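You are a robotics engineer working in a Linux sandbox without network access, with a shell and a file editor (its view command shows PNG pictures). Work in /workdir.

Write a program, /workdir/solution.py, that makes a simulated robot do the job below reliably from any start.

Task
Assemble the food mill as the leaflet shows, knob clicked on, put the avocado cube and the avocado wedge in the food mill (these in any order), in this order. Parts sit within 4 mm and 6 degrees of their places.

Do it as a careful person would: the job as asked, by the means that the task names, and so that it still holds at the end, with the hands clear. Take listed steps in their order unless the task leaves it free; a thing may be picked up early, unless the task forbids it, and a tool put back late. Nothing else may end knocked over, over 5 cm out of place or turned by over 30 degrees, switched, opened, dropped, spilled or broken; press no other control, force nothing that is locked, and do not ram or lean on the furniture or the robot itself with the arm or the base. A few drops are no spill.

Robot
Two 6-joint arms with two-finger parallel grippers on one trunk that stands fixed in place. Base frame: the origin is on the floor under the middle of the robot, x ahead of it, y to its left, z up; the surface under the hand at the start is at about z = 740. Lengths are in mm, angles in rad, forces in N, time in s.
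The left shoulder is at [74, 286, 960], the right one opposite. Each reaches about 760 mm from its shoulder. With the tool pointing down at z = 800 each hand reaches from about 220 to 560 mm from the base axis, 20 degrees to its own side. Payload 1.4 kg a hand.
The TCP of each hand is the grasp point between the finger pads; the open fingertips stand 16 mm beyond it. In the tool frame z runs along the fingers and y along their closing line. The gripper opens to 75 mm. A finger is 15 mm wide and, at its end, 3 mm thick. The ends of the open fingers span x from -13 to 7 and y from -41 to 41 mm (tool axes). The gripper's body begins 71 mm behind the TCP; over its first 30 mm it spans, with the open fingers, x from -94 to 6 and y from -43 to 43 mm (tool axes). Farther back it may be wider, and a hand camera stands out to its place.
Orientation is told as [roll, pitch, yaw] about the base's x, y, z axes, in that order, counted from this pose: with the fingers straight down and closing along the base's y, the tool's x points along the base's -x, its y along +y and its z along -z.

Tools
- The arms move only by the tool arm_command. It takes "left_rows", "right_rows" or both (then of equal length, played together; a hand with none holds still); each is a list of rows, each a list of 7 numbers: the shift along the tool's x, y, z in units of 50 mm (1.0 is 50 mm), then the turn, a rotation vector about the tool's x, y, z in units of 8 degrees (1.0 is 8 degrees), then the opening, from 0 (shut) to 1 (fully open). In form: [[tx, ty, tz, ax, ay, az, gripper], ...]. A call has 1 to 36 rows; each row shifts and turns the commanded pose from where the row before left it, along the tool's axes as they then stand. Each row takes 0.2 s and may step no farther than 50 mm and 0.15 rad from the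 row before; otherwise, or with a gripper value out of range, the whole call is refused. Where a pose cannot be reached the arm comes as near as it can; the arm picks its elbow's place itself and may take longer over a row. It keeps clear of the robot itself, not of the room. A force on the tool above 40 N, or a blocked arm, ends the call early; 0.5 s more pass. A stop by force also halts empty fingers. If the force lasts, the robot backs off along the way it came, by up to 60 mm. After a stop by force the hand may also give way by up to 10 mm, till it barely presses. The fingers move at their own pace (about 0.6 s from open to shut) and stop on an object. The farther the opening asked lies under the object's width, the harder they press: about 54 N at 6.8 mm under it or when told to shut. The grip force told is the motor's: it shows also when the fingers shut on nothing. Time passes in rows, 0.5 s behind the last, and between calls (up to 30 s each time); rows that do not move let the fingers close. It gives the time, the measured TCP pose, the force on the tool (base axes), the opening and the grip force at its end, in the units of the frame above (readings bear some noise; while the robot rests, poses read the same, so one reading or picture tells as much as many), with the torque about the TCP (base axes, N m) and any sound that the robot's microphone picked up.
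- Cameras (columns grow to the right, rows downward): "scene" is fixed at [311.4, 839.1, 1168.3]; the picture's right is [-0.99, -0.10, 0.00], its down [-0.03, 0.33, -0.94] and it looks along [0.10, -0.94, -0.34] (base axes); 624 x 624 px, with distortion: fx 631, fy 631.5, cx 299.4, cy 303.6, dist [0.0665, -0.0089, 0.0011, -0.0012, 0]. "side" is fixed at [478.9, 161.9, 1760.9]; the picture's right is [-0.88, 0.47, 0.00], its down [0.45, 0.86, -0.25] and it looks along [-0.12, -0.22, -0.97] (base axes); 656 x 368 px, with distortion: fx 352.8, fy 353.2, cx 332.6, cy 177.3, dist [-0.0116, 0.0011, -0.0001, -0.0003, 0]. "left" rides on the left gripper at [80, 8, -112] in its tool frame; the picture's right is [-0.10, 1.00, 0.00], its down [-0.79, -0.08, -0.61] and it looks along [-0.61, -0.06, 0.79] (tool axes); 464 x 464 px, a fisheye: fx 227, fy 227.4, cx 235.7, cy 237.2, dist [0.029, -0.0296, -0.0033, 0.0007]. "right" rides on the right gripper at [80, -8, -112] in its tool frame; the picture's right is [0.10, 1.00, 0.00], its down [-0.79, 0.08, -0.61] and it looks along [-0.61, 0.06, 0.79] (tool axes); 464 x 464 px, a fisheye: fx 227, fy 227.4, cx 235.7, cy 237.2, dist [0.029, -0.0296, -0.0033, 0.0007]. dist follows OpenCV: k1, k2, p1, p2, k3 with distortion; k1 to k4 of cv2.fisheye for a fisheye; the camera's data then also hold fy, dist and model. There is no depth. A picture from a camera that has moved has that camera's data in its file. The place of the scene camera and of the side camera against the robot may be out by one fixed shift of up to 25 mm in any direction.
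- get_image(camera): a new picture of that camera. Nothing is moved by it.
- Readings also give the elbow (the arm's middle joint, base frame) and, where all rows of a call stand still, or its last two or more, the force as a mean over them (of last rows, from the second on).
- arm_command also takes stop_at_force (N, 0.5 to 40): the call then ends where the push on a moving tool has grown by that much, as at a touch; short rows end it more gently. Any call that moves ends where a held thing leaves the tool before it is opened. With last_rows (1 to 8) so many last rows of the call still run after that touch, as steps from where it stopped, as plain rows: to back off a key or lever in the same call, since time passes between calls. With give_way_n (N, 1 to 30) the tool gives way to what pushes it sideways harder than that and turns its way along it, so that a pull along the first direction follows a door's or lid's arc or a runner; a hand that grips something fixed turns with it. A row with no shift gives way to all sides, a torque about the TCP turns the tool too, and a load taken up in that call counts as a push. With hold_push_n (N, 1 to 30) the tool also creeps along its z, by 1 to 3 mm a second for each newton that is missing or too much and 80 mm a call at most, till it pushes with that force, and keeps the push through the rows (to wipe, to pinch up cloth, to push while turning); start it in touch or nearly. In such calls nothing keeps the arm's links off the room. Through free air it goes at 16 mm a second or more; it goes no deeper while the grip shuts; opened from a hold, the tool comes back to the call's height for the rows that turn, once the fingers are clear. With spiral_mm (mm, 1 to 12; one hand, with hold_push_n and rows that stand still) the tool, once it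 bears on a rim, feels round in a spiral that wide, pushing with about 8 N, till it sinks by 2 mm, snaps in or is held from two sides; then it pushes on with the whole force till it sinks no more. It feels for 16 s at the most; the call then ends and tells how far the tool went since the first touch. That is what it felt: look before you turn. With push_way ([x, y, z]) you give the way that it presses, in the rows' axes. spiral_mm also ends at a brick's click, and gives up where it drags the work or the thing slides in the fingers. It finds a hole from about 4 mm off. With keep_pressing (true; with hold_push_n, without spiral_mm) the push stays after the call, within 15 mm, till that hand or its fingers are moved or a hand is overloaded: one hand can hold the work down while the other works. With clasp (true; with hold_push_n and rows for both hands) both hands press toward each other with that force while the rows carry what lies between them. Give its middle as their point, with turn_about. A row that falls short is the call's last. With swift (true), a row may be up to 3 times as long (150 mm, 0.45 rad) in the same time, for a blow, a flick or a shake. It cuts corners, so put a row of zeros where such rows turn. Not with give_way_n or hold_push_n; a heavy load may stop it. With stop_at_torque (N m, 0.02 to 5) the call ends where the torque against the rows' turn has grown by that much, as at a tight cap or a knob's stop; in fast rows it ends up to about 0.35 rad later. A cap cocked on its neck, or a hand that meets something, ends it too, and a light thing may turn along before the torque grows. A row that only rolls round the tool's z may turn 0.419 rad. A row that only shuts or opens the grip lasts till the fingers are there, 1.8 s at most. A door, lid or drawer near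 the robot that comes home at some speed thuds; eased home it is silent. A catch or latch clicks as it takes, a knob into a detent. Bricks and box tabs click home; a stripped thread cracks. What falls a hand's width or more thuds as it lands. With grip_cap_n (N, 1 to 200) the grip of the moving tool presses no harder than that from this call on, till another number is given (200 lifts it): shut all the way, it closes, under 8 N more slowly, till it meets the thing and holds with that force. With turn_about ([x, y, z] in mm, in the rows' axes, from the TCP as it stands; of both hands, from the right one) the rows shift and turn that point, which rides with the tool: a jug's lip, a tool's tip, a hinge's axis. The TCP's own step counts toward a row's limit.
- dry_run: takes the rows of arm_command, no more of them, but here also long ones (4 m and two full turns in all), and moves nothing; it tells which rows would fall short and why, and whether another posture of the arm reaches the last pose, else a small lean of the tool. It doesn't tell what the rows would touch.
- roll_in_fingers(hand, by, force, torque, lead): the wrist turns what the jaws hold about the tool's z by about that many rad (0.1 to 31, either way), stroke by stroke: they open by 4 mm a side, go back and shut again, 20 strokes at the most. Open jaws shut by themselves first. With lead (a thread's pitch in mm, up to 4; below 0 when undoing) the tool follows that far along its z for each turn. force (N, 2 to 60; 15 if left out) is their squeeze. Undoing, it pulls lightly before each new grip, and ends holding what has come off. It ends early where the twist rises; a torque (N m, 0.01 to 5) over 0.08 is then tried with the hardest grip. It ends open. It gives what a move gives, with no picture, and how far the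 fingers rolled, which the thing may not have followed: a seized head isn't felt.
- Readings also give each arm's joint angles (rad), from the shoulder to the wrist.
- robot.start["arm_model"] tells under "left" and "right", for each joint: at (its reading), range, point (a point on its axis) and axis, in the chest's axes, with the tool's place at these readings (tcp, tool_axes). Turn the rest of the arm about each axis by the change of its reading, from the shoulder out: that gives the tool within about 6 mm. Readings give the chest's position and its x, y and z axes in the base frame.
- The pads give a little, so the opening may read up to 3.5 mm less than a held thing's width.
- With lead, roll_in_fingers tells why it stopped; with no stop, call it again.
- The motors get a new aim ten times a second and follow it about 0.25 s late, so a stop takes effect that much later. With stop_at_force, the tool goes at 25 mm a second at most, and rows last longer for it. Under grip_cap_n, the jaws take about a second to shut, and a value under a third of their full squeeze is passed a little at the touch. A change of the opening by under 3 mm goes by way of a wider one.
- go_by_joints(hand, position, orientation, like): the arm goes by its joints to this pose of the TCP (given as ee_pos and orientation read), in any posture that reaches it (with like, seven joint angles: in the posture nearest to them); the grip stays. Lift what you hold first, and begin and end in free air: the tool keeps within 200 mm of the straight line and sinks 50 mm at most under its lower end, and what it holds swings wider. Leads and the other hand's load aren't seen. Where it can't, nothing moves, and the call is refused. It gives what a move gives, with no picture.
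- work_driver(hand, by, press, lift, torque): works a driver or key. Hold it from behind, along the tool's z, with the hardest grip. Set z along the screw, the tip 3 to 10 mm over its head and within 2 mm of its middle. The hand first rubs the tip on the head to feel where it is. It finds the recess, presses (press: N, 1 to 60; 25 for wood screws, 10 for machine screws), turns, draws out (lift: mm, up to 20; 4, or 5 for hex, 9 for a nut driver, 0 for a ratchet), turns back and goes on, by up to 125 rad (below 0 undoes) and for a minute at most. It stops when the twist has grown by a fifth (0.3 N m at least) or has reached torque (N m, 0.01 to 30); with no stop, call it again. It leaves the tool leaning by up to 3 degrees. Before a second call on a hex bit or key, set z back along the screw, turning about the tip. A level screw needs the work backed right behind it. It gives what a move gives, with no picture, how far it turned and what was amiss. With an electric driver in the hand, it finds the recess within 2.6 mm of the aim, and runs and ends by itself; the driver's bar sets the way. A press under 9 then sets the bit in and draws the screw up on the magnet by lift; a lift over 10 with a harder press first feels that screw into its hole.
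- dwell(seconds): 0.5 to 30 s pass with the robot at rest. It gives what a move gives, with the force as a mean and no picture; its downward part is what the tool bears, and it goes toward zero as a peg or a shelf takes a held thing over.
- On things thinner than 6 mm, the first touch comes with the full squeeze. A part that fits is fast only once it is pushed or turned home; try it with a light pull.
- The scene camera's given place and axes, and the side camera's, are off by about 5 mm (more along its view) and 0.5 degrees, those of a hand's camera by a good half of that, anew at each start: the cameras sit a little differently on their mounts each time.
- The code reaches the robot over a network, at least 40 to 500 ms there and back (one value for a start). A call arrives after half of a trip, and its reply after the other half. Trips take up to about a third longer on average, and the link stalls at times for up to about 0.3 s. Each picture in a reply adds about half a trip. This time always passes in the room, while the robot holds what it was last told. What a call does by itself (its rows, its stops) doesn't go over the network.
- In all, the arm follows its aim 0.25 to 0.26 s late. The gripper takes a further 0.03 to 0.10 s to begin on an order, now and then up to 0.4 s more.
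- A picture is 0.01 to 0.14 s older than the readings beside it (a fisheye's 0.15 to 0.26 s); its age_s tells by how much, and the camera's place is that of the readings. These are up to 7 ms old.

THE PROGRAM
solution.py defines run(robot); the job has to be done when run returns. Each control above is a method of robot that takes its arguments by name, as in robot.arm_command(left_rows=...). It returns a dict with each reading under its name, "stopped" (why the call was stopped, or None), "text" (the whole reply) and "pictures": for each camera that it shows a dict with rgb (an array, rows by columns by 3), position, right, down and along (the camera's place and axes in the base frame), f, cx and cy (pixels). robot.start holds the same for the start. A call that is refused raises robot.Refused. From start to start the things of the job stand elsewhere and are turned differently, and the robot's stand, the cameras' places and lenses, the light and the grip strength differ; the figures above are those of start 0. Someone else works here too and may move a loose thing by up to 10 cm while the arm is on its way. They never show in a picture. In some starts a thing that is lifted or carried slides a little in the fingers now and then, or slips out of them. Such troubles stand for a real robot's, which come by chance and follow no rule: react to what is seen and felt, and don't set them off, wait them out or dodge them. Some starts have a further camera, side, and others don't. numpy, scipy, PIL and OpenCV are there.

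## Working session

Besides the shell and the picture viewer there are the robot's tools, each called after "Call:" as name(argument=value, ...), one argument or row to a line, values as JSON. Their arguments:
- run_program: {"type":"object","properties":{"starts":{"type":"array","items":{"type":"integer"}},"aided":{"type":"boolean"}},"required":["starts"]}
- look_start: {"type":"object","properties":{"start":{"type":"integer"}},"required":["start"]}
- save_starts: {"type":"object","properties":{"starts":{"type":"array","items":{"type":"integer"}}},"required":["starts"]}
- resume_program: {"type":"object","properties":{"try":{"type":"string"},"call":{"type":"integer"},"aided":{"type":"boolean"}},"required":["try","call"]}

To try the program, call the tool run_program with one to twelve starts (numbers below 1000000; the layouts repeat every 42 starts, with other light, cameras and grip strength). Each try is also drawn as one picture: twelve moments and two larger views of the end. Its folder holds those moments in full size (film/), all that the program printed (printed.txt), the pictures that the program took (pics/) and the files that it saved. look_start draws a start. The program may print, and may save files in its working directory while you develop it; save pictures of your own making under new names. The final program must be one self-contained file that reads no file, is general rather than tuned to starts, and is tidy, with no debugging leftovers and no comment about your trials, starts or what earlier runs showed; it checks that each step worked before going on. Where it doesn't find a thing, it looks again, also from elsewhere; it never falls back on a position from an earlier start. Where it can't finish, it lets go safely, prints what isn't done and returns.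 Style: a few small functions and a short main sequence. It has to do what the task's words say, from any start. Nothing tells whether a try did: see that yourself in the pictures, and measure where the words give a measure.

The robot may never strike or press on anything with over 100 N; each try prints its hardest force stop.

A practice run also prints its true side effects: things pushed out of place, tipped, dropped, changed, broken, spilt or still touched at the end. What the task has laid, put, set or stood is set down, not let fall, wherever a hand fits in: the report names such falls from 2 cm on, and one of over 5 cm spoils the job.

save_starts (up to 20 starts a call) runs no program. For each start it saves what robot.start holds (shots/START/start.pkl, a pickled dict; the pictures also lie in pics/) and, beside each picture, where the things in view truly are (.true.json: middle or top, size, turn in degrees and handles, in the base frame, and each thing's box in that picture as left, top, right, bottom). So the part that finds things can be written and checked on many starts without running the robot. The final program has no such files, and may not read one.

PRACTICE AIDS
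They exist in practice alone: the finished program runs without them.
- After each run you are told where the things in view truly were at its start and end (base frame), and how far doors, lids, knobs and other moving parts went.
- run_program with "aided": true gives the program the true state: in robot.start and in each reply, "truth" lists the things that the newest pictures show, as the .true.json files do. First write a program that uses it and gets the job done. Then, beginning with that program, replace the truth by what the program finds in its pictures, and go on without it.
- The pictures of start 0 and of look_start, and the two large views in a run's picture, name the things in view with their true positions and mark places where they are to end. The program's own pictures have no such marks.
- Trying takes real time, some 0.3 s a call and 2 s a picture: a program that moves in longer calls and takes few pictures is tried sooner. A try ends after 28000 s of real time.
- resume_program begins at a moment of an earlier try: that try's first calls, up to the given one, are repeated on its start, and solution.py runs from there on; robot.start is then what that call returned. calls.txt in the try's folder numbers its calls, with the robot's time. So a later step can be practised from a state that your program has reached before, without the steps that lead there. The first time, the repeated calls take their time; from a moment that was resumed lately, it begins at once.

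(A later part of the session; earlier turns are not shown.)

```bash
cd /workdir; cat src/k_steps.py
```

```text
# ---------------------------------------------------------------- handling

def squared(grip):
    """A skew grip as it is once the closing fingers have turned the piece."""
    skew = wrap(4 * azimuth(grip[:3, 1])) / 4
    return spin('z', -skew) @ grip


def home_in(thing, arm, views):
    """Look at a thing on the way down to it, and add the view to these. If it is hidden, go by its neighbours."""
    view = arm.look()
    if not views:
        anchor([view])
    if in_sight(thing, view):
        if not views:
            thing.frame = best_move([thing], [view], shifts(thing.centre - view.eye, 15)) @ thing.frame
        views.append(view)
        if observe({thing: LEVEL if level(thing.frame) else TILTED}, views, -1)[thing] < 0.22:
            raise Trouble(f'the {thing.name} is not where it was')
        view.play = 0.6
    elif not views:
        view.play = 2
        observe({part: 0 * FIRM for part in sorted(BIG_PARTS, key=lambda part: norm(part.centre - thing.centre))}, [view])


def pick(step, arm, grip):
    thing, views = step.thing, []
    arm.opening = step.opening
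    if not arm.approach(thing.frame @ grip, step.clear + 45):
        return
    step.doubt[int(arm.side > 0)] += gap(grip, step.poses)[1] < 25
    for heights in ([step.clear + 20, step.clear], [8, 0], []):
        home_in(thing, arm, views)
        for height in heights:
            arm.shift(lifted(thing.frame @ grip, height))
    arm.set_fingers(0, step.force)
    if not step.widths[0] < arm.width < step.widths[1]:
        let_go(arm, step, step.opening)
        raise Trouble(f'the fingers missed the {thing.name}')
    hold = nudge(six(inv(arm.tool) @ thing.frame @ grip) * [1, 0, 1, 0, 1, 0]) @ inv(grip if step.base else squared(grip))
    if thing is KNOB:
        before = KNOB.frame
        orient_knob(views)
        hold = hold @ inv(before) @ KNOB.frame
    arm.load, arm.hold = thing, hold
    for _ in range(3):
        arm.shift(lifted(arm.tool, 10))


def let_go(arm, step, opening):
    arm.load = None
    arm.set_fingers(opening)
    top = lifted(arm.tool, step.clear + 15)
    arm.shift(lifted(arm.tool, 12))
    arm.shift(top)


def bring_to(arm, goal, height):
    """Move the held thing to a height over its goal; gives how far above that it stays."""
    return arm.shift(lifted(goal, height) @ inv(arm.hold))


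def set_down(arm, step, goal, settled):
    if not arm.approach(goal @ inv(arm.hold), 40):
        return
    for height in (25, 12, 5, 1, -3, -6, -9):
        if bring_to(arm, goal, height) > 2.5 and height < 5:
            break
    let_go(arm, step, arm.width + SPARE)
    step.thing.frame = settled
    arm.park()


def post_watcher(arm, spot, tools):
    """Bring the other hand's camera to where it sees this one's work from the side, if there is such a place."""
    for view in viewpoints(arm.other, spot, tools):
        aims = arm.other.route(view)
        if arm.other.can_follow(aims):
            return arm.other.send(aims)


def slides(arm):
    """The moves by which a held thing may have slid between the pads."""
    step = min(100 / arm.load.size, 5)
    x, z, turn = grid(np.arange(-9, 9.1, 1.5), np.arange(-9, 9.1, 1.5), step * np.arange(-8, 9)).T
    pivot = arm.tool @ pose(PAD)
    return pivot @ pose(np.c_[x, 0 * x, z]) @ spin('y', np.radians(turn)) @ inv(pivot)


def register(step, arm, views, wide):
    thing, mill = step.thing, mill_parts()
    before = mill[-1].centre
    if wide:
        anchor(views)
        move = best_move(mill, views, shifts(UP, 9))
        for part in mill:
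            part.frame = move @ part.frame
        thing.frame = best_move([thing], views, slides(arm), 0.01) @ thing.frame
    spread = HELD * (1 if wide else 0.4) * [1, 1, 1, 1, min(1, (thing.size / 60) ** 1.5), 1]
    shares = observe({thing: spread, **{part: FIRM * wide for part in mill}}, views)
    if wide and shares[mill[:2][-1]] < 0.22:
        raise Trouble('the mill is not where it was')
    step.goal = seat(step, azimuth(step.goal[:3, 0])) if step.base else pose(mill[-1].centre - before) @ step.goal
    return np.array([shares[thing], shares[mill[:2][-1]]])


def watch(step, arm, wide=False):
    """Bring what is known of the held thing, the mill and both hands' places up to date, searching widely or not.
    Gives how well the thing and the mill show."""
    return register(step, arm, [arm.look(2 if wide else 1), arm.other.look(1.5 if wide else 0.3)], wide)


def align(arm, step):
    """Come down until the held thing is just over its way in."""
    shown, posed = watch(step, arm, True), hooked if step.thing is HOPPER else np.asarray
    for attempt in range(4):
        for heights in ([25, 14], [8, 4]):
            for height in heights:
                bring_to(arm, posed(step.goal), step.entry + height)
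            if (watch(step, arm) < shown - 0.15).any():  # something has slid
                shown = watch(step, arm, True)
        if norm((step.thing.frame - posed(step.goal))[:2, 3]) < step.tolerance * (1 + attempt / 3):
            return
        bring_to(arm, posed(step.goal), step.entry + 40)
    raise Trouble(f'the {step.thing.name} does not come over its place')


def hook_in(arm, goal):
    """Dip the hopper's far side into the basin, slide it up to the wall there, which centres it, and lower the handle."""
    for tilt, back, height in [(15, 6, 6), (15, 6, 0), (12, 0, -1), (7, -2, -1), (2, -2.5, -1), (0, -2.5, -3)]:
        bring_to(arm, hooked(goal, tilt, back), height)


def lower(arm, step):
    """Come down until the held thing is at its goal or bears on something; gives its height over the goal."""
    if step.thing is HOPPER:
        hook_in(arm, step.goal)
    else:
        for height in np.linspace(step.entry + 4, -2, int(step.entry / 12) + 4)[1:]:
            if bring_to(arm, step.goal, height) > 5:
                break
    watch(step, arm)
    return (step.thing.frame - step.goal)[2, 3]


def click(arm):
    """Press on the knob, harder and harder, until it snaps."""
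    start = arm.aim
    with contextlib.suppress(Trouble):
        for _ in range(4):
            if 'snap' not in arm.heard:
                arm.push(np.outer([0.5, 1, 1, 1], -4 * UP))
    arm.send(slide(arm.aim, start, np.linspace(0.2, 1, 5)))


def seat_part(arm, step):
    arm.heard = ''
    for _ in range(3):
        align(arm, step)
        height = lower(arm, step)
        if step.thing is KNOB and height < 8:
            click(arm)
        if 'snap' in arm.heard if step.thing is KNOB else height < (4 if step.base else 20):
            return
        bring_to(arm, step.goal, step.entry + 40)
    if step.thing is KNOB:  # its hole may be at the other end
        arm.hold = arm.hold @ KNOB_FLIP
    raise Trouble(f'the {step.thing.name} does not go home')


def sits(step, views):
    """Whether a part shows in its seat."""
    share = observe({step.thing: TILTED / 2, **{part: 0 * FIRM for part in mill_parts()}}, views)[step.thing]
    if step.thing is HOPPER:  # the basin may have given way to it
        BASIN.frame = pose([*HOPPER.frame[:2, 3], BASIN.frame[2, 3]])
    return bool(share > 0.12 and np.abs(step.thing.frame - seat(step, 0))[:3, 3].max() < 4.5 and norm(step.thing.frame[2, :2]) * step.thing.size < 5)


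def insert(arm, step, goal):
    tools = lifted(goal @ inv(arm.hold), np.linspace(0, step.entry + 40, 4))
    if not arm.approach(tools[0], step.entry + 40):
        return
    post_watcher(arm, goal[:3, 3] + step.entry * UP, tools)
    step.goal = goal
    seat_part(arm, step)
    step.done = step.thing is KNOB
    let_go(arm, step, arm.width + SPARE)
    if step.base and not step.done:
        step.done = sits(step, [arm.look(2), arm.other.look(0.3)])
    arm.other.park()
    arm.park()
    if not step.base:
        nearer = arm if arm.side * goal[1, 3] < 0 else arm.other
        nearer.travel(overhead(nearer, step.thing.centre))
        step.done = shows_in_hopper(step.thing, [nearer.look()])
        nearer.park()
    if not step.done:
        raise Trouble(f'the {step.thing.name} is not in its place')


def advance(arms, step):
    """Pick a thing up, or bring it as far as it can go in its present grip."""
    holder = next((arm for arm in arms if arm.load), None)
    if holder:
        goals = choose_goal(arms, holder, step)
        (insert if len(goals) == 1 else set_down)(holder, step, *goals)
    else:
        step.thing.misses.append(step.thing.frame)
        pick(step, *choose_grip(arms, step))
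        step.thing.misses.pop()


def make_room(arms):
    """Before the mill grows, move the things that it would shut in."""
    for step in [step for step in STEPS[1:] if not STEPS[0].done for _ in range(6)]:
        loads = [arm.load for arm in arms if arm.load]
        if step.thing in loads or not loads and shut_in(arms, step):
            advance(arms, step)


def do(arms, step):
    """Bring a thing to its place, putting it down and gripping it anew on the way if need be."""
    for _ in range(12):
        if step.done:
            return
        advance(arms, step)
    raise Trouble(f'the {step.thing.name} does not come into a good grip')


def clear_away(arms):
    for arm in sorted(arms, key=lambda arm: arm.side * arm.tool[1, 3]):
        arm.restart()


def give_up(arms):
    """Put down what is still held, and take the hands away."""
    clear_away(arms)
    for arm in arms * 4:
        for step in [step for step in STEPS if step.thing is arm.load]:
            rests = resting_poses(step.thing)
            set_down(arm, step, *rests[hold_costs([arm], step, inv(arm.hold)[None], rests[:, 0], 60).argmin()])


def run(robot):
    arms = [Arm(robot, 'left'), Arm(robot, 'right')]
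    arms[0].other, arms[1].other = arms[1], arms[0]
    mishaps = Trouble, robot.Refused, ValueError, IndexError, cv2.error
    for shift in SURVEY_SHIFTS:
        try:
            clear_away(arms)
            locate(survey(arms, shift), any(arm.load for arm in arms))
            make_room(arms)
            for step in STEPS:
                do(arms, step)
            return print('The mill is assembled and both pieces of avocado are in it.')
        except mishaps as trouble:
            print(f'Trouble: {trouble}.')
    print('Not done:', ', '.join(step.thing.name for step in STEPS if not step.done))
    with contextlib.suppress(*mishaps):
        give_up(arms)
```

```bash
cd /workdir; cat src/j_look.py; cat src/b_edges.py; cat t46.py t47.py
```

```text
# ---------------------------------------------------------------- looking

SURVEY = [  # for the left hand: x, y, heading, pitch, roll
    (300, 330, 0, -10, 0), (290, 120, -20, -10, 0), (430, 0, -40, 20, 0), (545, 40, -25, 30, 0),
    (550, 140, -15, 30, -80), (540, 360, 10, 22, 0), (400, 290, 70, 20, 0), (380, 380, -80, 20, 0)]
SURVEY_SHIFTS = [0, 30, -20] * 4
FIRM, LEVEL, TILTED = np.array([[0.3, 0.3, 0.3, 0.1, 0.1, 0.5], [4, 4, 3, 0.1, 0.1, 6], [4, 4, 3, 6, 6, 6]])
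HELD = np.array([2, 0.4, 2, 0.7, 4, 0.7])


def tour(arms, shift):
    """Pictures from all over the counter, one arm after the other."""
    views = []
    for arm in arms:
        for x, y, *angles in SURVEY:
            heading, pitch, roll = np.radians(angles)
            arm.travel(pointing([x, -arm.side * (y + shift), 945], -arm.side * heading, pitch) @ spin('z', arm.side * roll))
            views.append(arm.look(0.8))
        arm.park()
    return views


def learn_camera(arm, views):
    """Where an arm's camera truly sits, and the counter's colour in it."""
    for view in views:
        mask_hands(view)
    arm.mount, arm.wood, arm.sight = find_mount(views[2:6]), wood_tone(views), views[0]
    for view in views:
        view.correct(view.error)
        mask_hands(view, (view.tool, view.width))


def survey(arms, shift):
    """Look the counter over with the free hands. The first time, this also tells how far the joints are from their readings."""
    views, new = tour([arm for arm in arms if not arm.load], shift), [] if ATLAS.views else arms
    for arm in new:
        learn_camera(arm, [view for view in views if view.arm is arm])
    ATLAS.extend(views)
    for arm in new:
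        arm.usual_offset = np.median([view.error for view in views if view.arm is arm], 0)
    return Volume(views)


def mill_parts():
    return [BASIN] + [step.thing for step in STEPS if step.done and step.base]


def locate_mill(volume):
    """Find the basin, or the hopper on it; what is in there has moved along."""
    placed = [BASIN] + [step.thing for step in STEPS if step.done]
    mark, frames = placed[:2][-1], [thing.frame for thing in placed]
    before = mark.frame
    for thing in THINGS:
        thing.frame = None
    found = find(mark, volume, [36 * (mark is HOPPER)], [before] * (before is not None))
    for thing, frame in zip(placed, frames):
        thing.frame = frame if found is None else found if thing is mark else found @ inv(before) @ frame


def shows_in_hopper(thing, views):
    """Whether the views show avocado in the hopper besides any put there before. If so, this piece is taken to lie there."""
    places = DISC.frame[:3, 3] + grid(*[np.arange(-58, 59, 2)] * 2, [20])
    known = cKDTree(skins(step.thing for step in STEPS if step.done and not step.base)[:, :2])
    places = places[(norm(places - DISC.frame[:3, 3], axis=1) < 60) & (known.query(places[:, :2])[0] > 7)]
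    seen = np.array([visible(view, places, depth_picture(view, skins(mill_parts()))) for view in views])
    green = np.array([sample(colours(view)[..., GREEN], view.project(places)) for view in views])
    places = places[np.sum(seen * green, 0) > 0.5 * seen.sum(0)]
    if len(places) < 40:
        return False
    across = np.linalg.eigh(np.cov(places[:, :2].T))[1][:, 0]
    thing.frame = pose(places.mean(0) - 12 * UP) @ spin('z', azimuth(across))
    return True


def locate(volume, holding):
    """Find the mill and, unless a hand is busy holding, all loose things. What doesn't show is left where it was last seen."""
    before = {thing: thing.frame for thing in THINGS}
    locate_mill(volume)
    for thing in [thing for thing in THINGS if thing.frame is None and not holding]:
        hints = [before[thing]] * (before[thing] is not None)
        hints += [seat(step, azimuth(hint[:3, 0])) for hint in hints for step in STEPS if step.thing is thing and step.base in mill_parts()]
        floors = [0, 4, 12] * 2 + [42] * (STEPS[0].done and thing not in (CUBE, WEDGE))
        thing.frame = find(thing, volume, floors if thing.size < 70 else [0] + [36] * bool(hints), hints)
    step = next_step()
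    if not step.base and step.thing.frame is None and not holding:
        step.done = shows_in_hopper(step.thing, volume.views)
    for thing in THINGS:
        thing.frame = before[thing] if thing.frame is None else thing.frame
        if thing.frame is None and thing not in (DISH, BOARD):
            raise Trouble(f'the {thing.name} is not in sight')
    if not holding:
        orient_knob(volume.views)
        CLUTTER.skin, CLUTTER.brink = clutter(volume, skins(THINGS)), counter_grid(3)[~volume.counter]


def cover(view, *but):
    """Points on all that may hide something in a view: the things and the other hand."""
    other = view.arm.other
    hand = np.vstack([finger_skins(other.width, 1.2), block([-94, -45, -100], [6, 45, -62])])
    return np.vstack([obstacles(CLUTTER, *but), apply(other.tool, hand)])


def in_sight(thing, view):
    """Whether the other things leave a fair part of this one free in a view."""
    points = apply(thing.frame, thing.skin)
    free, whole = (visible(view, points, depth_picture(view, others)).sum() for others in (cover(view, thing), points[:0]))
    return free > 0.3 * whole


def best_move(things, views, moves, doubt=0.003):
    """The one of these moves that puts the things' outlines on the views' edges best; each mm costs this doubt."""
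    centre = things[0].centre
    drift = norm(apply(moves, centre[None])[:, 0] - centre, axis=1) + norm(six(moves)[:, 3:], axis=1) / 2
    score = -doubt * len(views) * drift
    for view in views:
        depth, outlines = depth_picture(view, cover(view)), []
        for thing in things:
            points, ways, edges = np.hsplit(thing.outline(view, thing.frame), 3)
            outlines.append(np.hstack([apply(thing.frame, points), ways @ thing.frame[:3, :3].T, edges]))
        outline = np.vstack(outlines)
        outline = outline[visible(view, outline[:, :3], depth)]
        if len(outline) > 10:
            score += edge_score(view, moves, outline[::len(outline) // 150 + 1])
    return moves[score.argmax()]


def shifts(way, reach):
    """Moves across a direction, up to this distance."""
    return pose(grid(*[np.arange(-reach, reach + 0.1, 1.5)] * 2) @ np.linalg.svd(way[None])[2][1:])


def anchor(views):
    """Learn from the surroundings in these views where their hands truly are."""
    ATLAS.extend(views)
    for view in views:
        view.arm.correct(view.error)


def relocate(view, move):
    """Take it that a view's hand truly is where this move brings it."""
    view.correct(inverse(view.arm.side, move @ view.tool) - view.q)
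    view.arm.correct(view.error)


def observe(spreads, views, first=0):
    """Fit things, each with how far it may be off, and the views to each other; a held thing is off in the tool's axes.
    Gives the share of each thing's outline that showed where it should, in the views from first on."""
    things, count = list(spreads), len(spreads)
    holders = {view.arm.load: j for j, view in enumerate(views)}
    pivots = [views[holders[thing]].tool @ pose(PAD) if thing in holders else pose(thing.centre) for thing in things]
    centre, starts = things[0].centre, [inv(pivot) @ thing.frame for pivot, thing in zip(pivots, things)]

    def drift(x, j):
        return about(centre, nudge(x[..., 6 * (count + j):][..., :6]))

    def moved(x, i):
        frame = pivots[i] @ nudge(x[..., 6 * i:6 * i + 6]) @ starts[i]
        return drift(x, holders[things[i]]) @ frame if things[i] in holders else frame

    spread = np.r_[np.ravel(list(spreads.values())), np.outer([view.play for view in views], [1, 1, 1, 0.12, 0.12, 0.12]).ravel()]
    x, hits, counts = fit(things, views, lambda x, i, j: inv(drift(x, j)) @ moved(x, i), spread, (5, 4, 3, 2, 1.5),
                          [cover(view, *things) for view in views])
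    for j, view in enumerate(views):
        relocate(view, drift(x, j))
    for i, thing in enumerate(things):
        thing.frame = moved(x, i)
        if thing in holders:
            arm = views[holders[thing]].arm
            arm.hold = inv(arm.tool) @ thing.frame
    return dict(zip(things, (hits[:, first:].sum(1) + 1.5) / (counts[:, first:].sum(1) + 5)))
# ---------------------------------------------------------------- shapes, and fitting them to pictures

LIGHTER, LESS_RED, LESS_GREEN, ANY_EDGE = np.array([[1.0, 0, 0], [0, -1, 0], [0, 0.6, -0.8], [0, 0, 0]])


def along(line, step):
    """Evenly spaced points on a line given by its corners."""
    line = np.asarray(line, float)
    run = np.r_[0, np.cumsum(norm(np.diff(line, axis=0), axis=1))]
    marks = np.union1d(np.linspace(0, run[-1], int(run[-1] / step) + 2), run if len(line) < 12 else [])
    return np.stack([np.interp(marks, run, column) for column in line.T], -1)


def ring(radius, z, count=64):
    angle = np.linspace(0, 2 * np.pi, count + 1)
    return np.stack([radius * np.cos(angle), radius * np.sin(angle), z + 0 * angle], -1)


def lathe(*profile, step=2.0):
    """Points on a turned body, from (radius, z) pairs."""
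    return np.vstack([ring(r, z, max(int(6.3 * r / step), int(48 / step))) for r, z in along(profile, step)])


def rounded(length, width, corner, z):
    """Outline of a rectangle with round corners."""
    circle = ring(corner, z, 32)[:-1]
    line = circle + np.repeat([[1, 1, 0], [-1, 1, 0], [-1, -1, 0], [1, -1, 0]], 8, 0) * (np.array([length, width, 0]) / 2 - corner)
    return np.vstack([line, line[:1]])


def block(low, high, corner=0.0, step=2.0):
    """Points on a box with round edges."""
    points = grid(*[np.linspace(a, b, int((b - a) / step) + 2) for a, b in zip(low, high)])
    points = points[(np.isclose(points, low) | np.isclose(points, high)).any(1)]
    core = np.clip(points, np.add(low, corner), np.subtract(high, corner))
    return core + corner * unit(points - core)


class Shape:
    """Pieces (surface points, colour, edge) and lines (corners, edge). A convex piece has an edge:
    the colour step (Lab) across its outline."""

    def __init__(self, pieces, lines=()):
        self.pieces, self.lines = pieces, list(lines)
        self.skin = np.vstack([points for points, _, _ in pieces])
        self.middle = (self.skin.min(0) + self.skin.max(0)) / 2
        self.size = norm(self.skin - self.middle, axis=1).max()

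    def outline(self, view, frame, spacing=1.5):
        """Points on the edges that a view could show, their directions, and their colour steps."""
        lines, eye = list(self.lines), apply(inv(frame), view.eye[None])[0]
        for points, _, edge in self.pieces:
            if edge is not None:
                local = (points - eye) @ np.linalg.svd((points[::7].mean(0) - eye)[None])[2].T
                corners = cv2.convexHull((1000 * local[:, 1:] / local[:, :1]).astype(np.float32), returnPoints=False)[:, 0]
                line = points[np.r_[corners, corners[0]]]
                pixels = view.project(apply(frame, line)).astype(np.float32)
                lines.append((line if cv2.contourArea(pixels, True) > 0 else line[::-1], edge))
        found = []
        for line, edge in lines:
            run = np.r_[0, np.cumsum(norm(np.diff(view.project(apply(frame, line)), axis=0), axis=1))]
            marks = np.arange(spacing / 2, run[-1], spacing)
            before, after = (np.stack([np.interp(marks + d, run, column) for column in line.T], -1) for d in (-0.3, 0.3))
            found.append(np.hstack([(before + after) / 2, unit(after - before), np.tile(edge, (len(marks), 1))]))
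        return np.vstack(found)


def depth_picture(view, points):
    """For each pixel, how far it is to the nearest of these surface points."""
    depth = np.full(view.clear.shape, 1e4, np.float32)
    pixels = np.round(view.project(points)).astype(int)
    inside = ((pixels >= 0) & (pixels < depth.shape[::-1])).all(1)
    np.minimum.at(depth, (pixels[inside, 1], pixels[inside, 0]), norm(points[inside] - view.eye, axis=1).astype(np.float32))
    layers = (depth, 5), (np.where(depth < 100, depth, np.float32(1e4)), 13)  # near points leave wider gaps
    return np.minimum(*(cv2.dilate(cv2.erode(layer, np.ones((n, n))), np.ones((n + 2, n + 2))) for layer, n in layers))


def past_trunk(eyes, points):
    """Whether these lines of sight pass in front of the edge of the trunk's platform."""
    eyes, points = eyes - PLATFORM_EDGE, points - PLATFORM_EDGE
    return (eyes[..., 0] - 4) * np.maximum(-points[..., 2], 0) + (points[..., 0] - 4) * np.maximum(eyes[..., 2], 0) >= 0


def visible(view, points, depth):
    pixels = view.project(points)
    in_front = sample(depth, pixels, cv2.INTER_NEAREST) > norm(points - view.eye, axis=-1) - 5
    return (sample(view.clear, pixels) > 0) & in_front & past_trunk(view.eye, points)


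def edge_profiles(view, frame, outline, offsets):
    """Pixels and normals of an outline, and the edge strength at these offsets along the normals."""
    points, directions, edges = np.hsplit(outline, 3)
    pixels = view.project(apply(frame, points))
    way = unit(view.project(apply(frame, points + 0.1 * directions)) - pixels)
    normals = np.stack([way[..., 1], -way[..., 0]], -1)
    places = pixels[..., None, :] + offsets[:, None] * normals[..., None, :]
    change = view.lab(places + 0.8 * normals[..., None, :]) - view.lab(places - 0.8 * normals[..., None, :])
    signed = np.maximum(np.sum(change * edges[:, None], -1), 0)
    return pixels, normals, np.where(edges.any(1)[:, None], signed, norm(change * [0.7, 1, 1], axis=-1))


def nearest_edges(view, frame, outline, reach):
    """The edge in the picture that goes with each point of an outline, its normal, and a weight."""
    offsets = np.arange(-reach - 0.5, reach + 0.75, 0.5)
    pixels, normals, strength = edge_profiles(view, frame, outline, offsets)
    strength = ndimage.gaussian_filter(strength, (0.7, 0.7))
    left, middle, right = strength[:, :-2], strength[:, 1:-1], strength[:, 2:]
    merit = middle / (middle + 8) * np.exp(-0.5 * (offsets[1:-1] / reach) ** 2) * ((middle >= left) & (middle >= right))
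    best = np.arange(len(pixels)), merit.argmax(1)
    bend = np.maximum(2 * middle[best] - left[best] - right[best], 1e-3)
    offset = offsets[1:-1][best[1]] + np.clip(0.25 * (right[best] - left[best]) / bend, -0.25, 0.25)
    weight = (merit[best] > 0) * middle[best] ** 2 / (middle[best] ** 2 + 9)
    return pixels + offset[:, None] * normals, normals, weight


def fit(shapes, views, place, spread, reaches=(4, 3, 2, 1.5), others=None):
    """Move shapes onto the edges in the views. place(x, i, j) is the pose of shape i in view j for the
    numbers x, which start at 0 and are trusted within spread; others are points that may hide edges in each view.
    Gives x, and for each shape and view how many outline points lie on edges and how many there are."""
    spread = np.asarray(spread, float) + 1e-4
    x, steps = np.zeros(len(spread)), np.vstack([np.zeros(len(spread)), 0.01 * np.eye(len(spread))])
    for reach in reaches:
        found = []
        for j, view in enumerate(views):
            frames = [place(x + steps, i, j) for i in range(len(shapes))]
            depth = depth_picture(view, np.vstack((others or [])[j:j + 1] + [apply(f[0], s.skin) for s, f in zip(shapes, frames)]))
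            for i, (shape, frame) in enumerate(zip(shapes, frames)):
                outline = shape.outline(view, frame[0])
                outline = outline[visible(view, apply(frame[0], outline[:, :3]), depth)]
                if len(outline):
                    edges, normals, weight = nearest_edges(view, frame[0], outline, reach)
                    misses = np.sum((view.project(apply(frame, outline[:, :3])) - edges) * normals, -1)
                    found.append(np.vstack([0 * weight + i * len(views) + j, weight, misses[0], 100 * (misses[1:] - misses[0])]))
        found = np.hstack(found + [np.zeros((3 + len(x), 0))])
        (slot, weight, miss), swell = found[:3], np.zeros(len(shapes) * len(views))  # a whole outline may show a little too wide
        slope, doubt = np.vstack([found[3:], slot == np.arange(len(swell))[:, None]]), np.r_[spread, swell + 0.8] ** -2.0
        change = 0 * doubt
        for width in (reach, reach / 2, reach / 3, reach / 4):
            trust = weight / (1 + ((miss + change @ slope) / width) ** 2) ** 2
            change = -np.linalg.solve(slope * trust @ slope.T + np.diag(doubt), slope @ (trust * miss) + np.r_[x, swell] * doubt)
        x = x + change[:len(x)]
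    hits = weight * np.exp(-((miss + change @ slope) / 0.6) ** 2)
    return x, *(np.bincount(slot.astype(int), each, len(swell)).reshape(len(shapes), -1) for each in (hits, None))


def edge_score(view, frames, outline, reach=1.0):
    """How well an outline lies on edges at each of these poses."""
    strength = edge_profiles(view, frames, outline, np.array([-reach, 0, reach]))[2].max(-1)
    return np.mean(strength / (strength + 8), -1)
from ob import *
from multiprocessing import Pool
def desc(tool): return f"h{np.degrees(azimuth(-tool[:3, 0])):.0f}p{np.degrees(np.arctan2(-tool[2, 0], -tool[2, 2])):.0f}"
def job(n):
    cv2.setNumThreads(1);arms,V,T=survey_(n);t0=time.time()
    for a in arms: a.refused=[]
    for t in THINGS: t.frame=None
    for s in STEPS: s.done=False
    CLUTTER.skin=np.zeros((1,3));vol=Volume(V)
    try: locate(vol,False)
    except Trouble as e: return f'{n} {e}'
    M=align_truth(T);out=f'{n} {time.time()-t0:.0f}s bare={"bare" in vol.__dict__} '+' '.join(f"{t.name.split()[-1][:3]}{norm(t.centre-apply(M,np.array([T[t]['centre']],float))[0]):.0f}" for t in THINGS)
    for s in STEPS[1:]:
        if shut_in(arms,s):
            arm,g=choose_grip(arms,s);out+=f' SHUT {s.thing.name} {arm.name} {desc(s.thing.frame@g)} {plan.cost:.1f}'
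    return out+f' {time.time()-t0:.0f}s'
if __name__=='__main__':
    with Pool(2) as p:
        for l in p.imap(job,[int(a) if a.isdigit() else a for a in sys.argv[1:]] or SV): print(l,flush=True)
from ob import *
n=sys.argv[1];th=BY[sys.argv[2]];run=n.split('/')[1]
arms,V,T=survey_(n);vol=Volume(V);state(run,int(sys.argv[3]));CLUTTER.skin=np.zeros((1,3))
M=align_truth(T);true=pose(apply(M,np.array([T[th]['centre']],float))[0]-th.middle)
for t in THINGS[THINGS.index(th):]: t.frame=None
_r=refine;C=[]
def refine(thing,frame,views,others):
    f,s=_r(thing,frame,views,others);C.append((s,f));return f,s
find.__globals__['refine']=refine
f=find(th,vol,[0,4,12]*2+[42],[]);print(f[:3,3],true[:3,3],len(C))
ims=[]
for s,f in sorted(C[:-11],key=lambda c:-c[0])[:7]+[_r(th,true,best_views(V,th,true,7),obstacles(th))[::-1]]:
    print(f'{s:.2f}',apply(f,th.middle[None])[0],f'{tiltof(f):.0f}',[round(float(v.match(th,apply(f,th.marks[:,:3]))),2) for v in (vol,vol.bare)])
    ims+=[draw(v,[(th,f)],size=200,r=30,text=f'{s:.2f}') for v in best_views(V,th,f,7)]
sheet(ims[:14]+ims[-7:],7)
```

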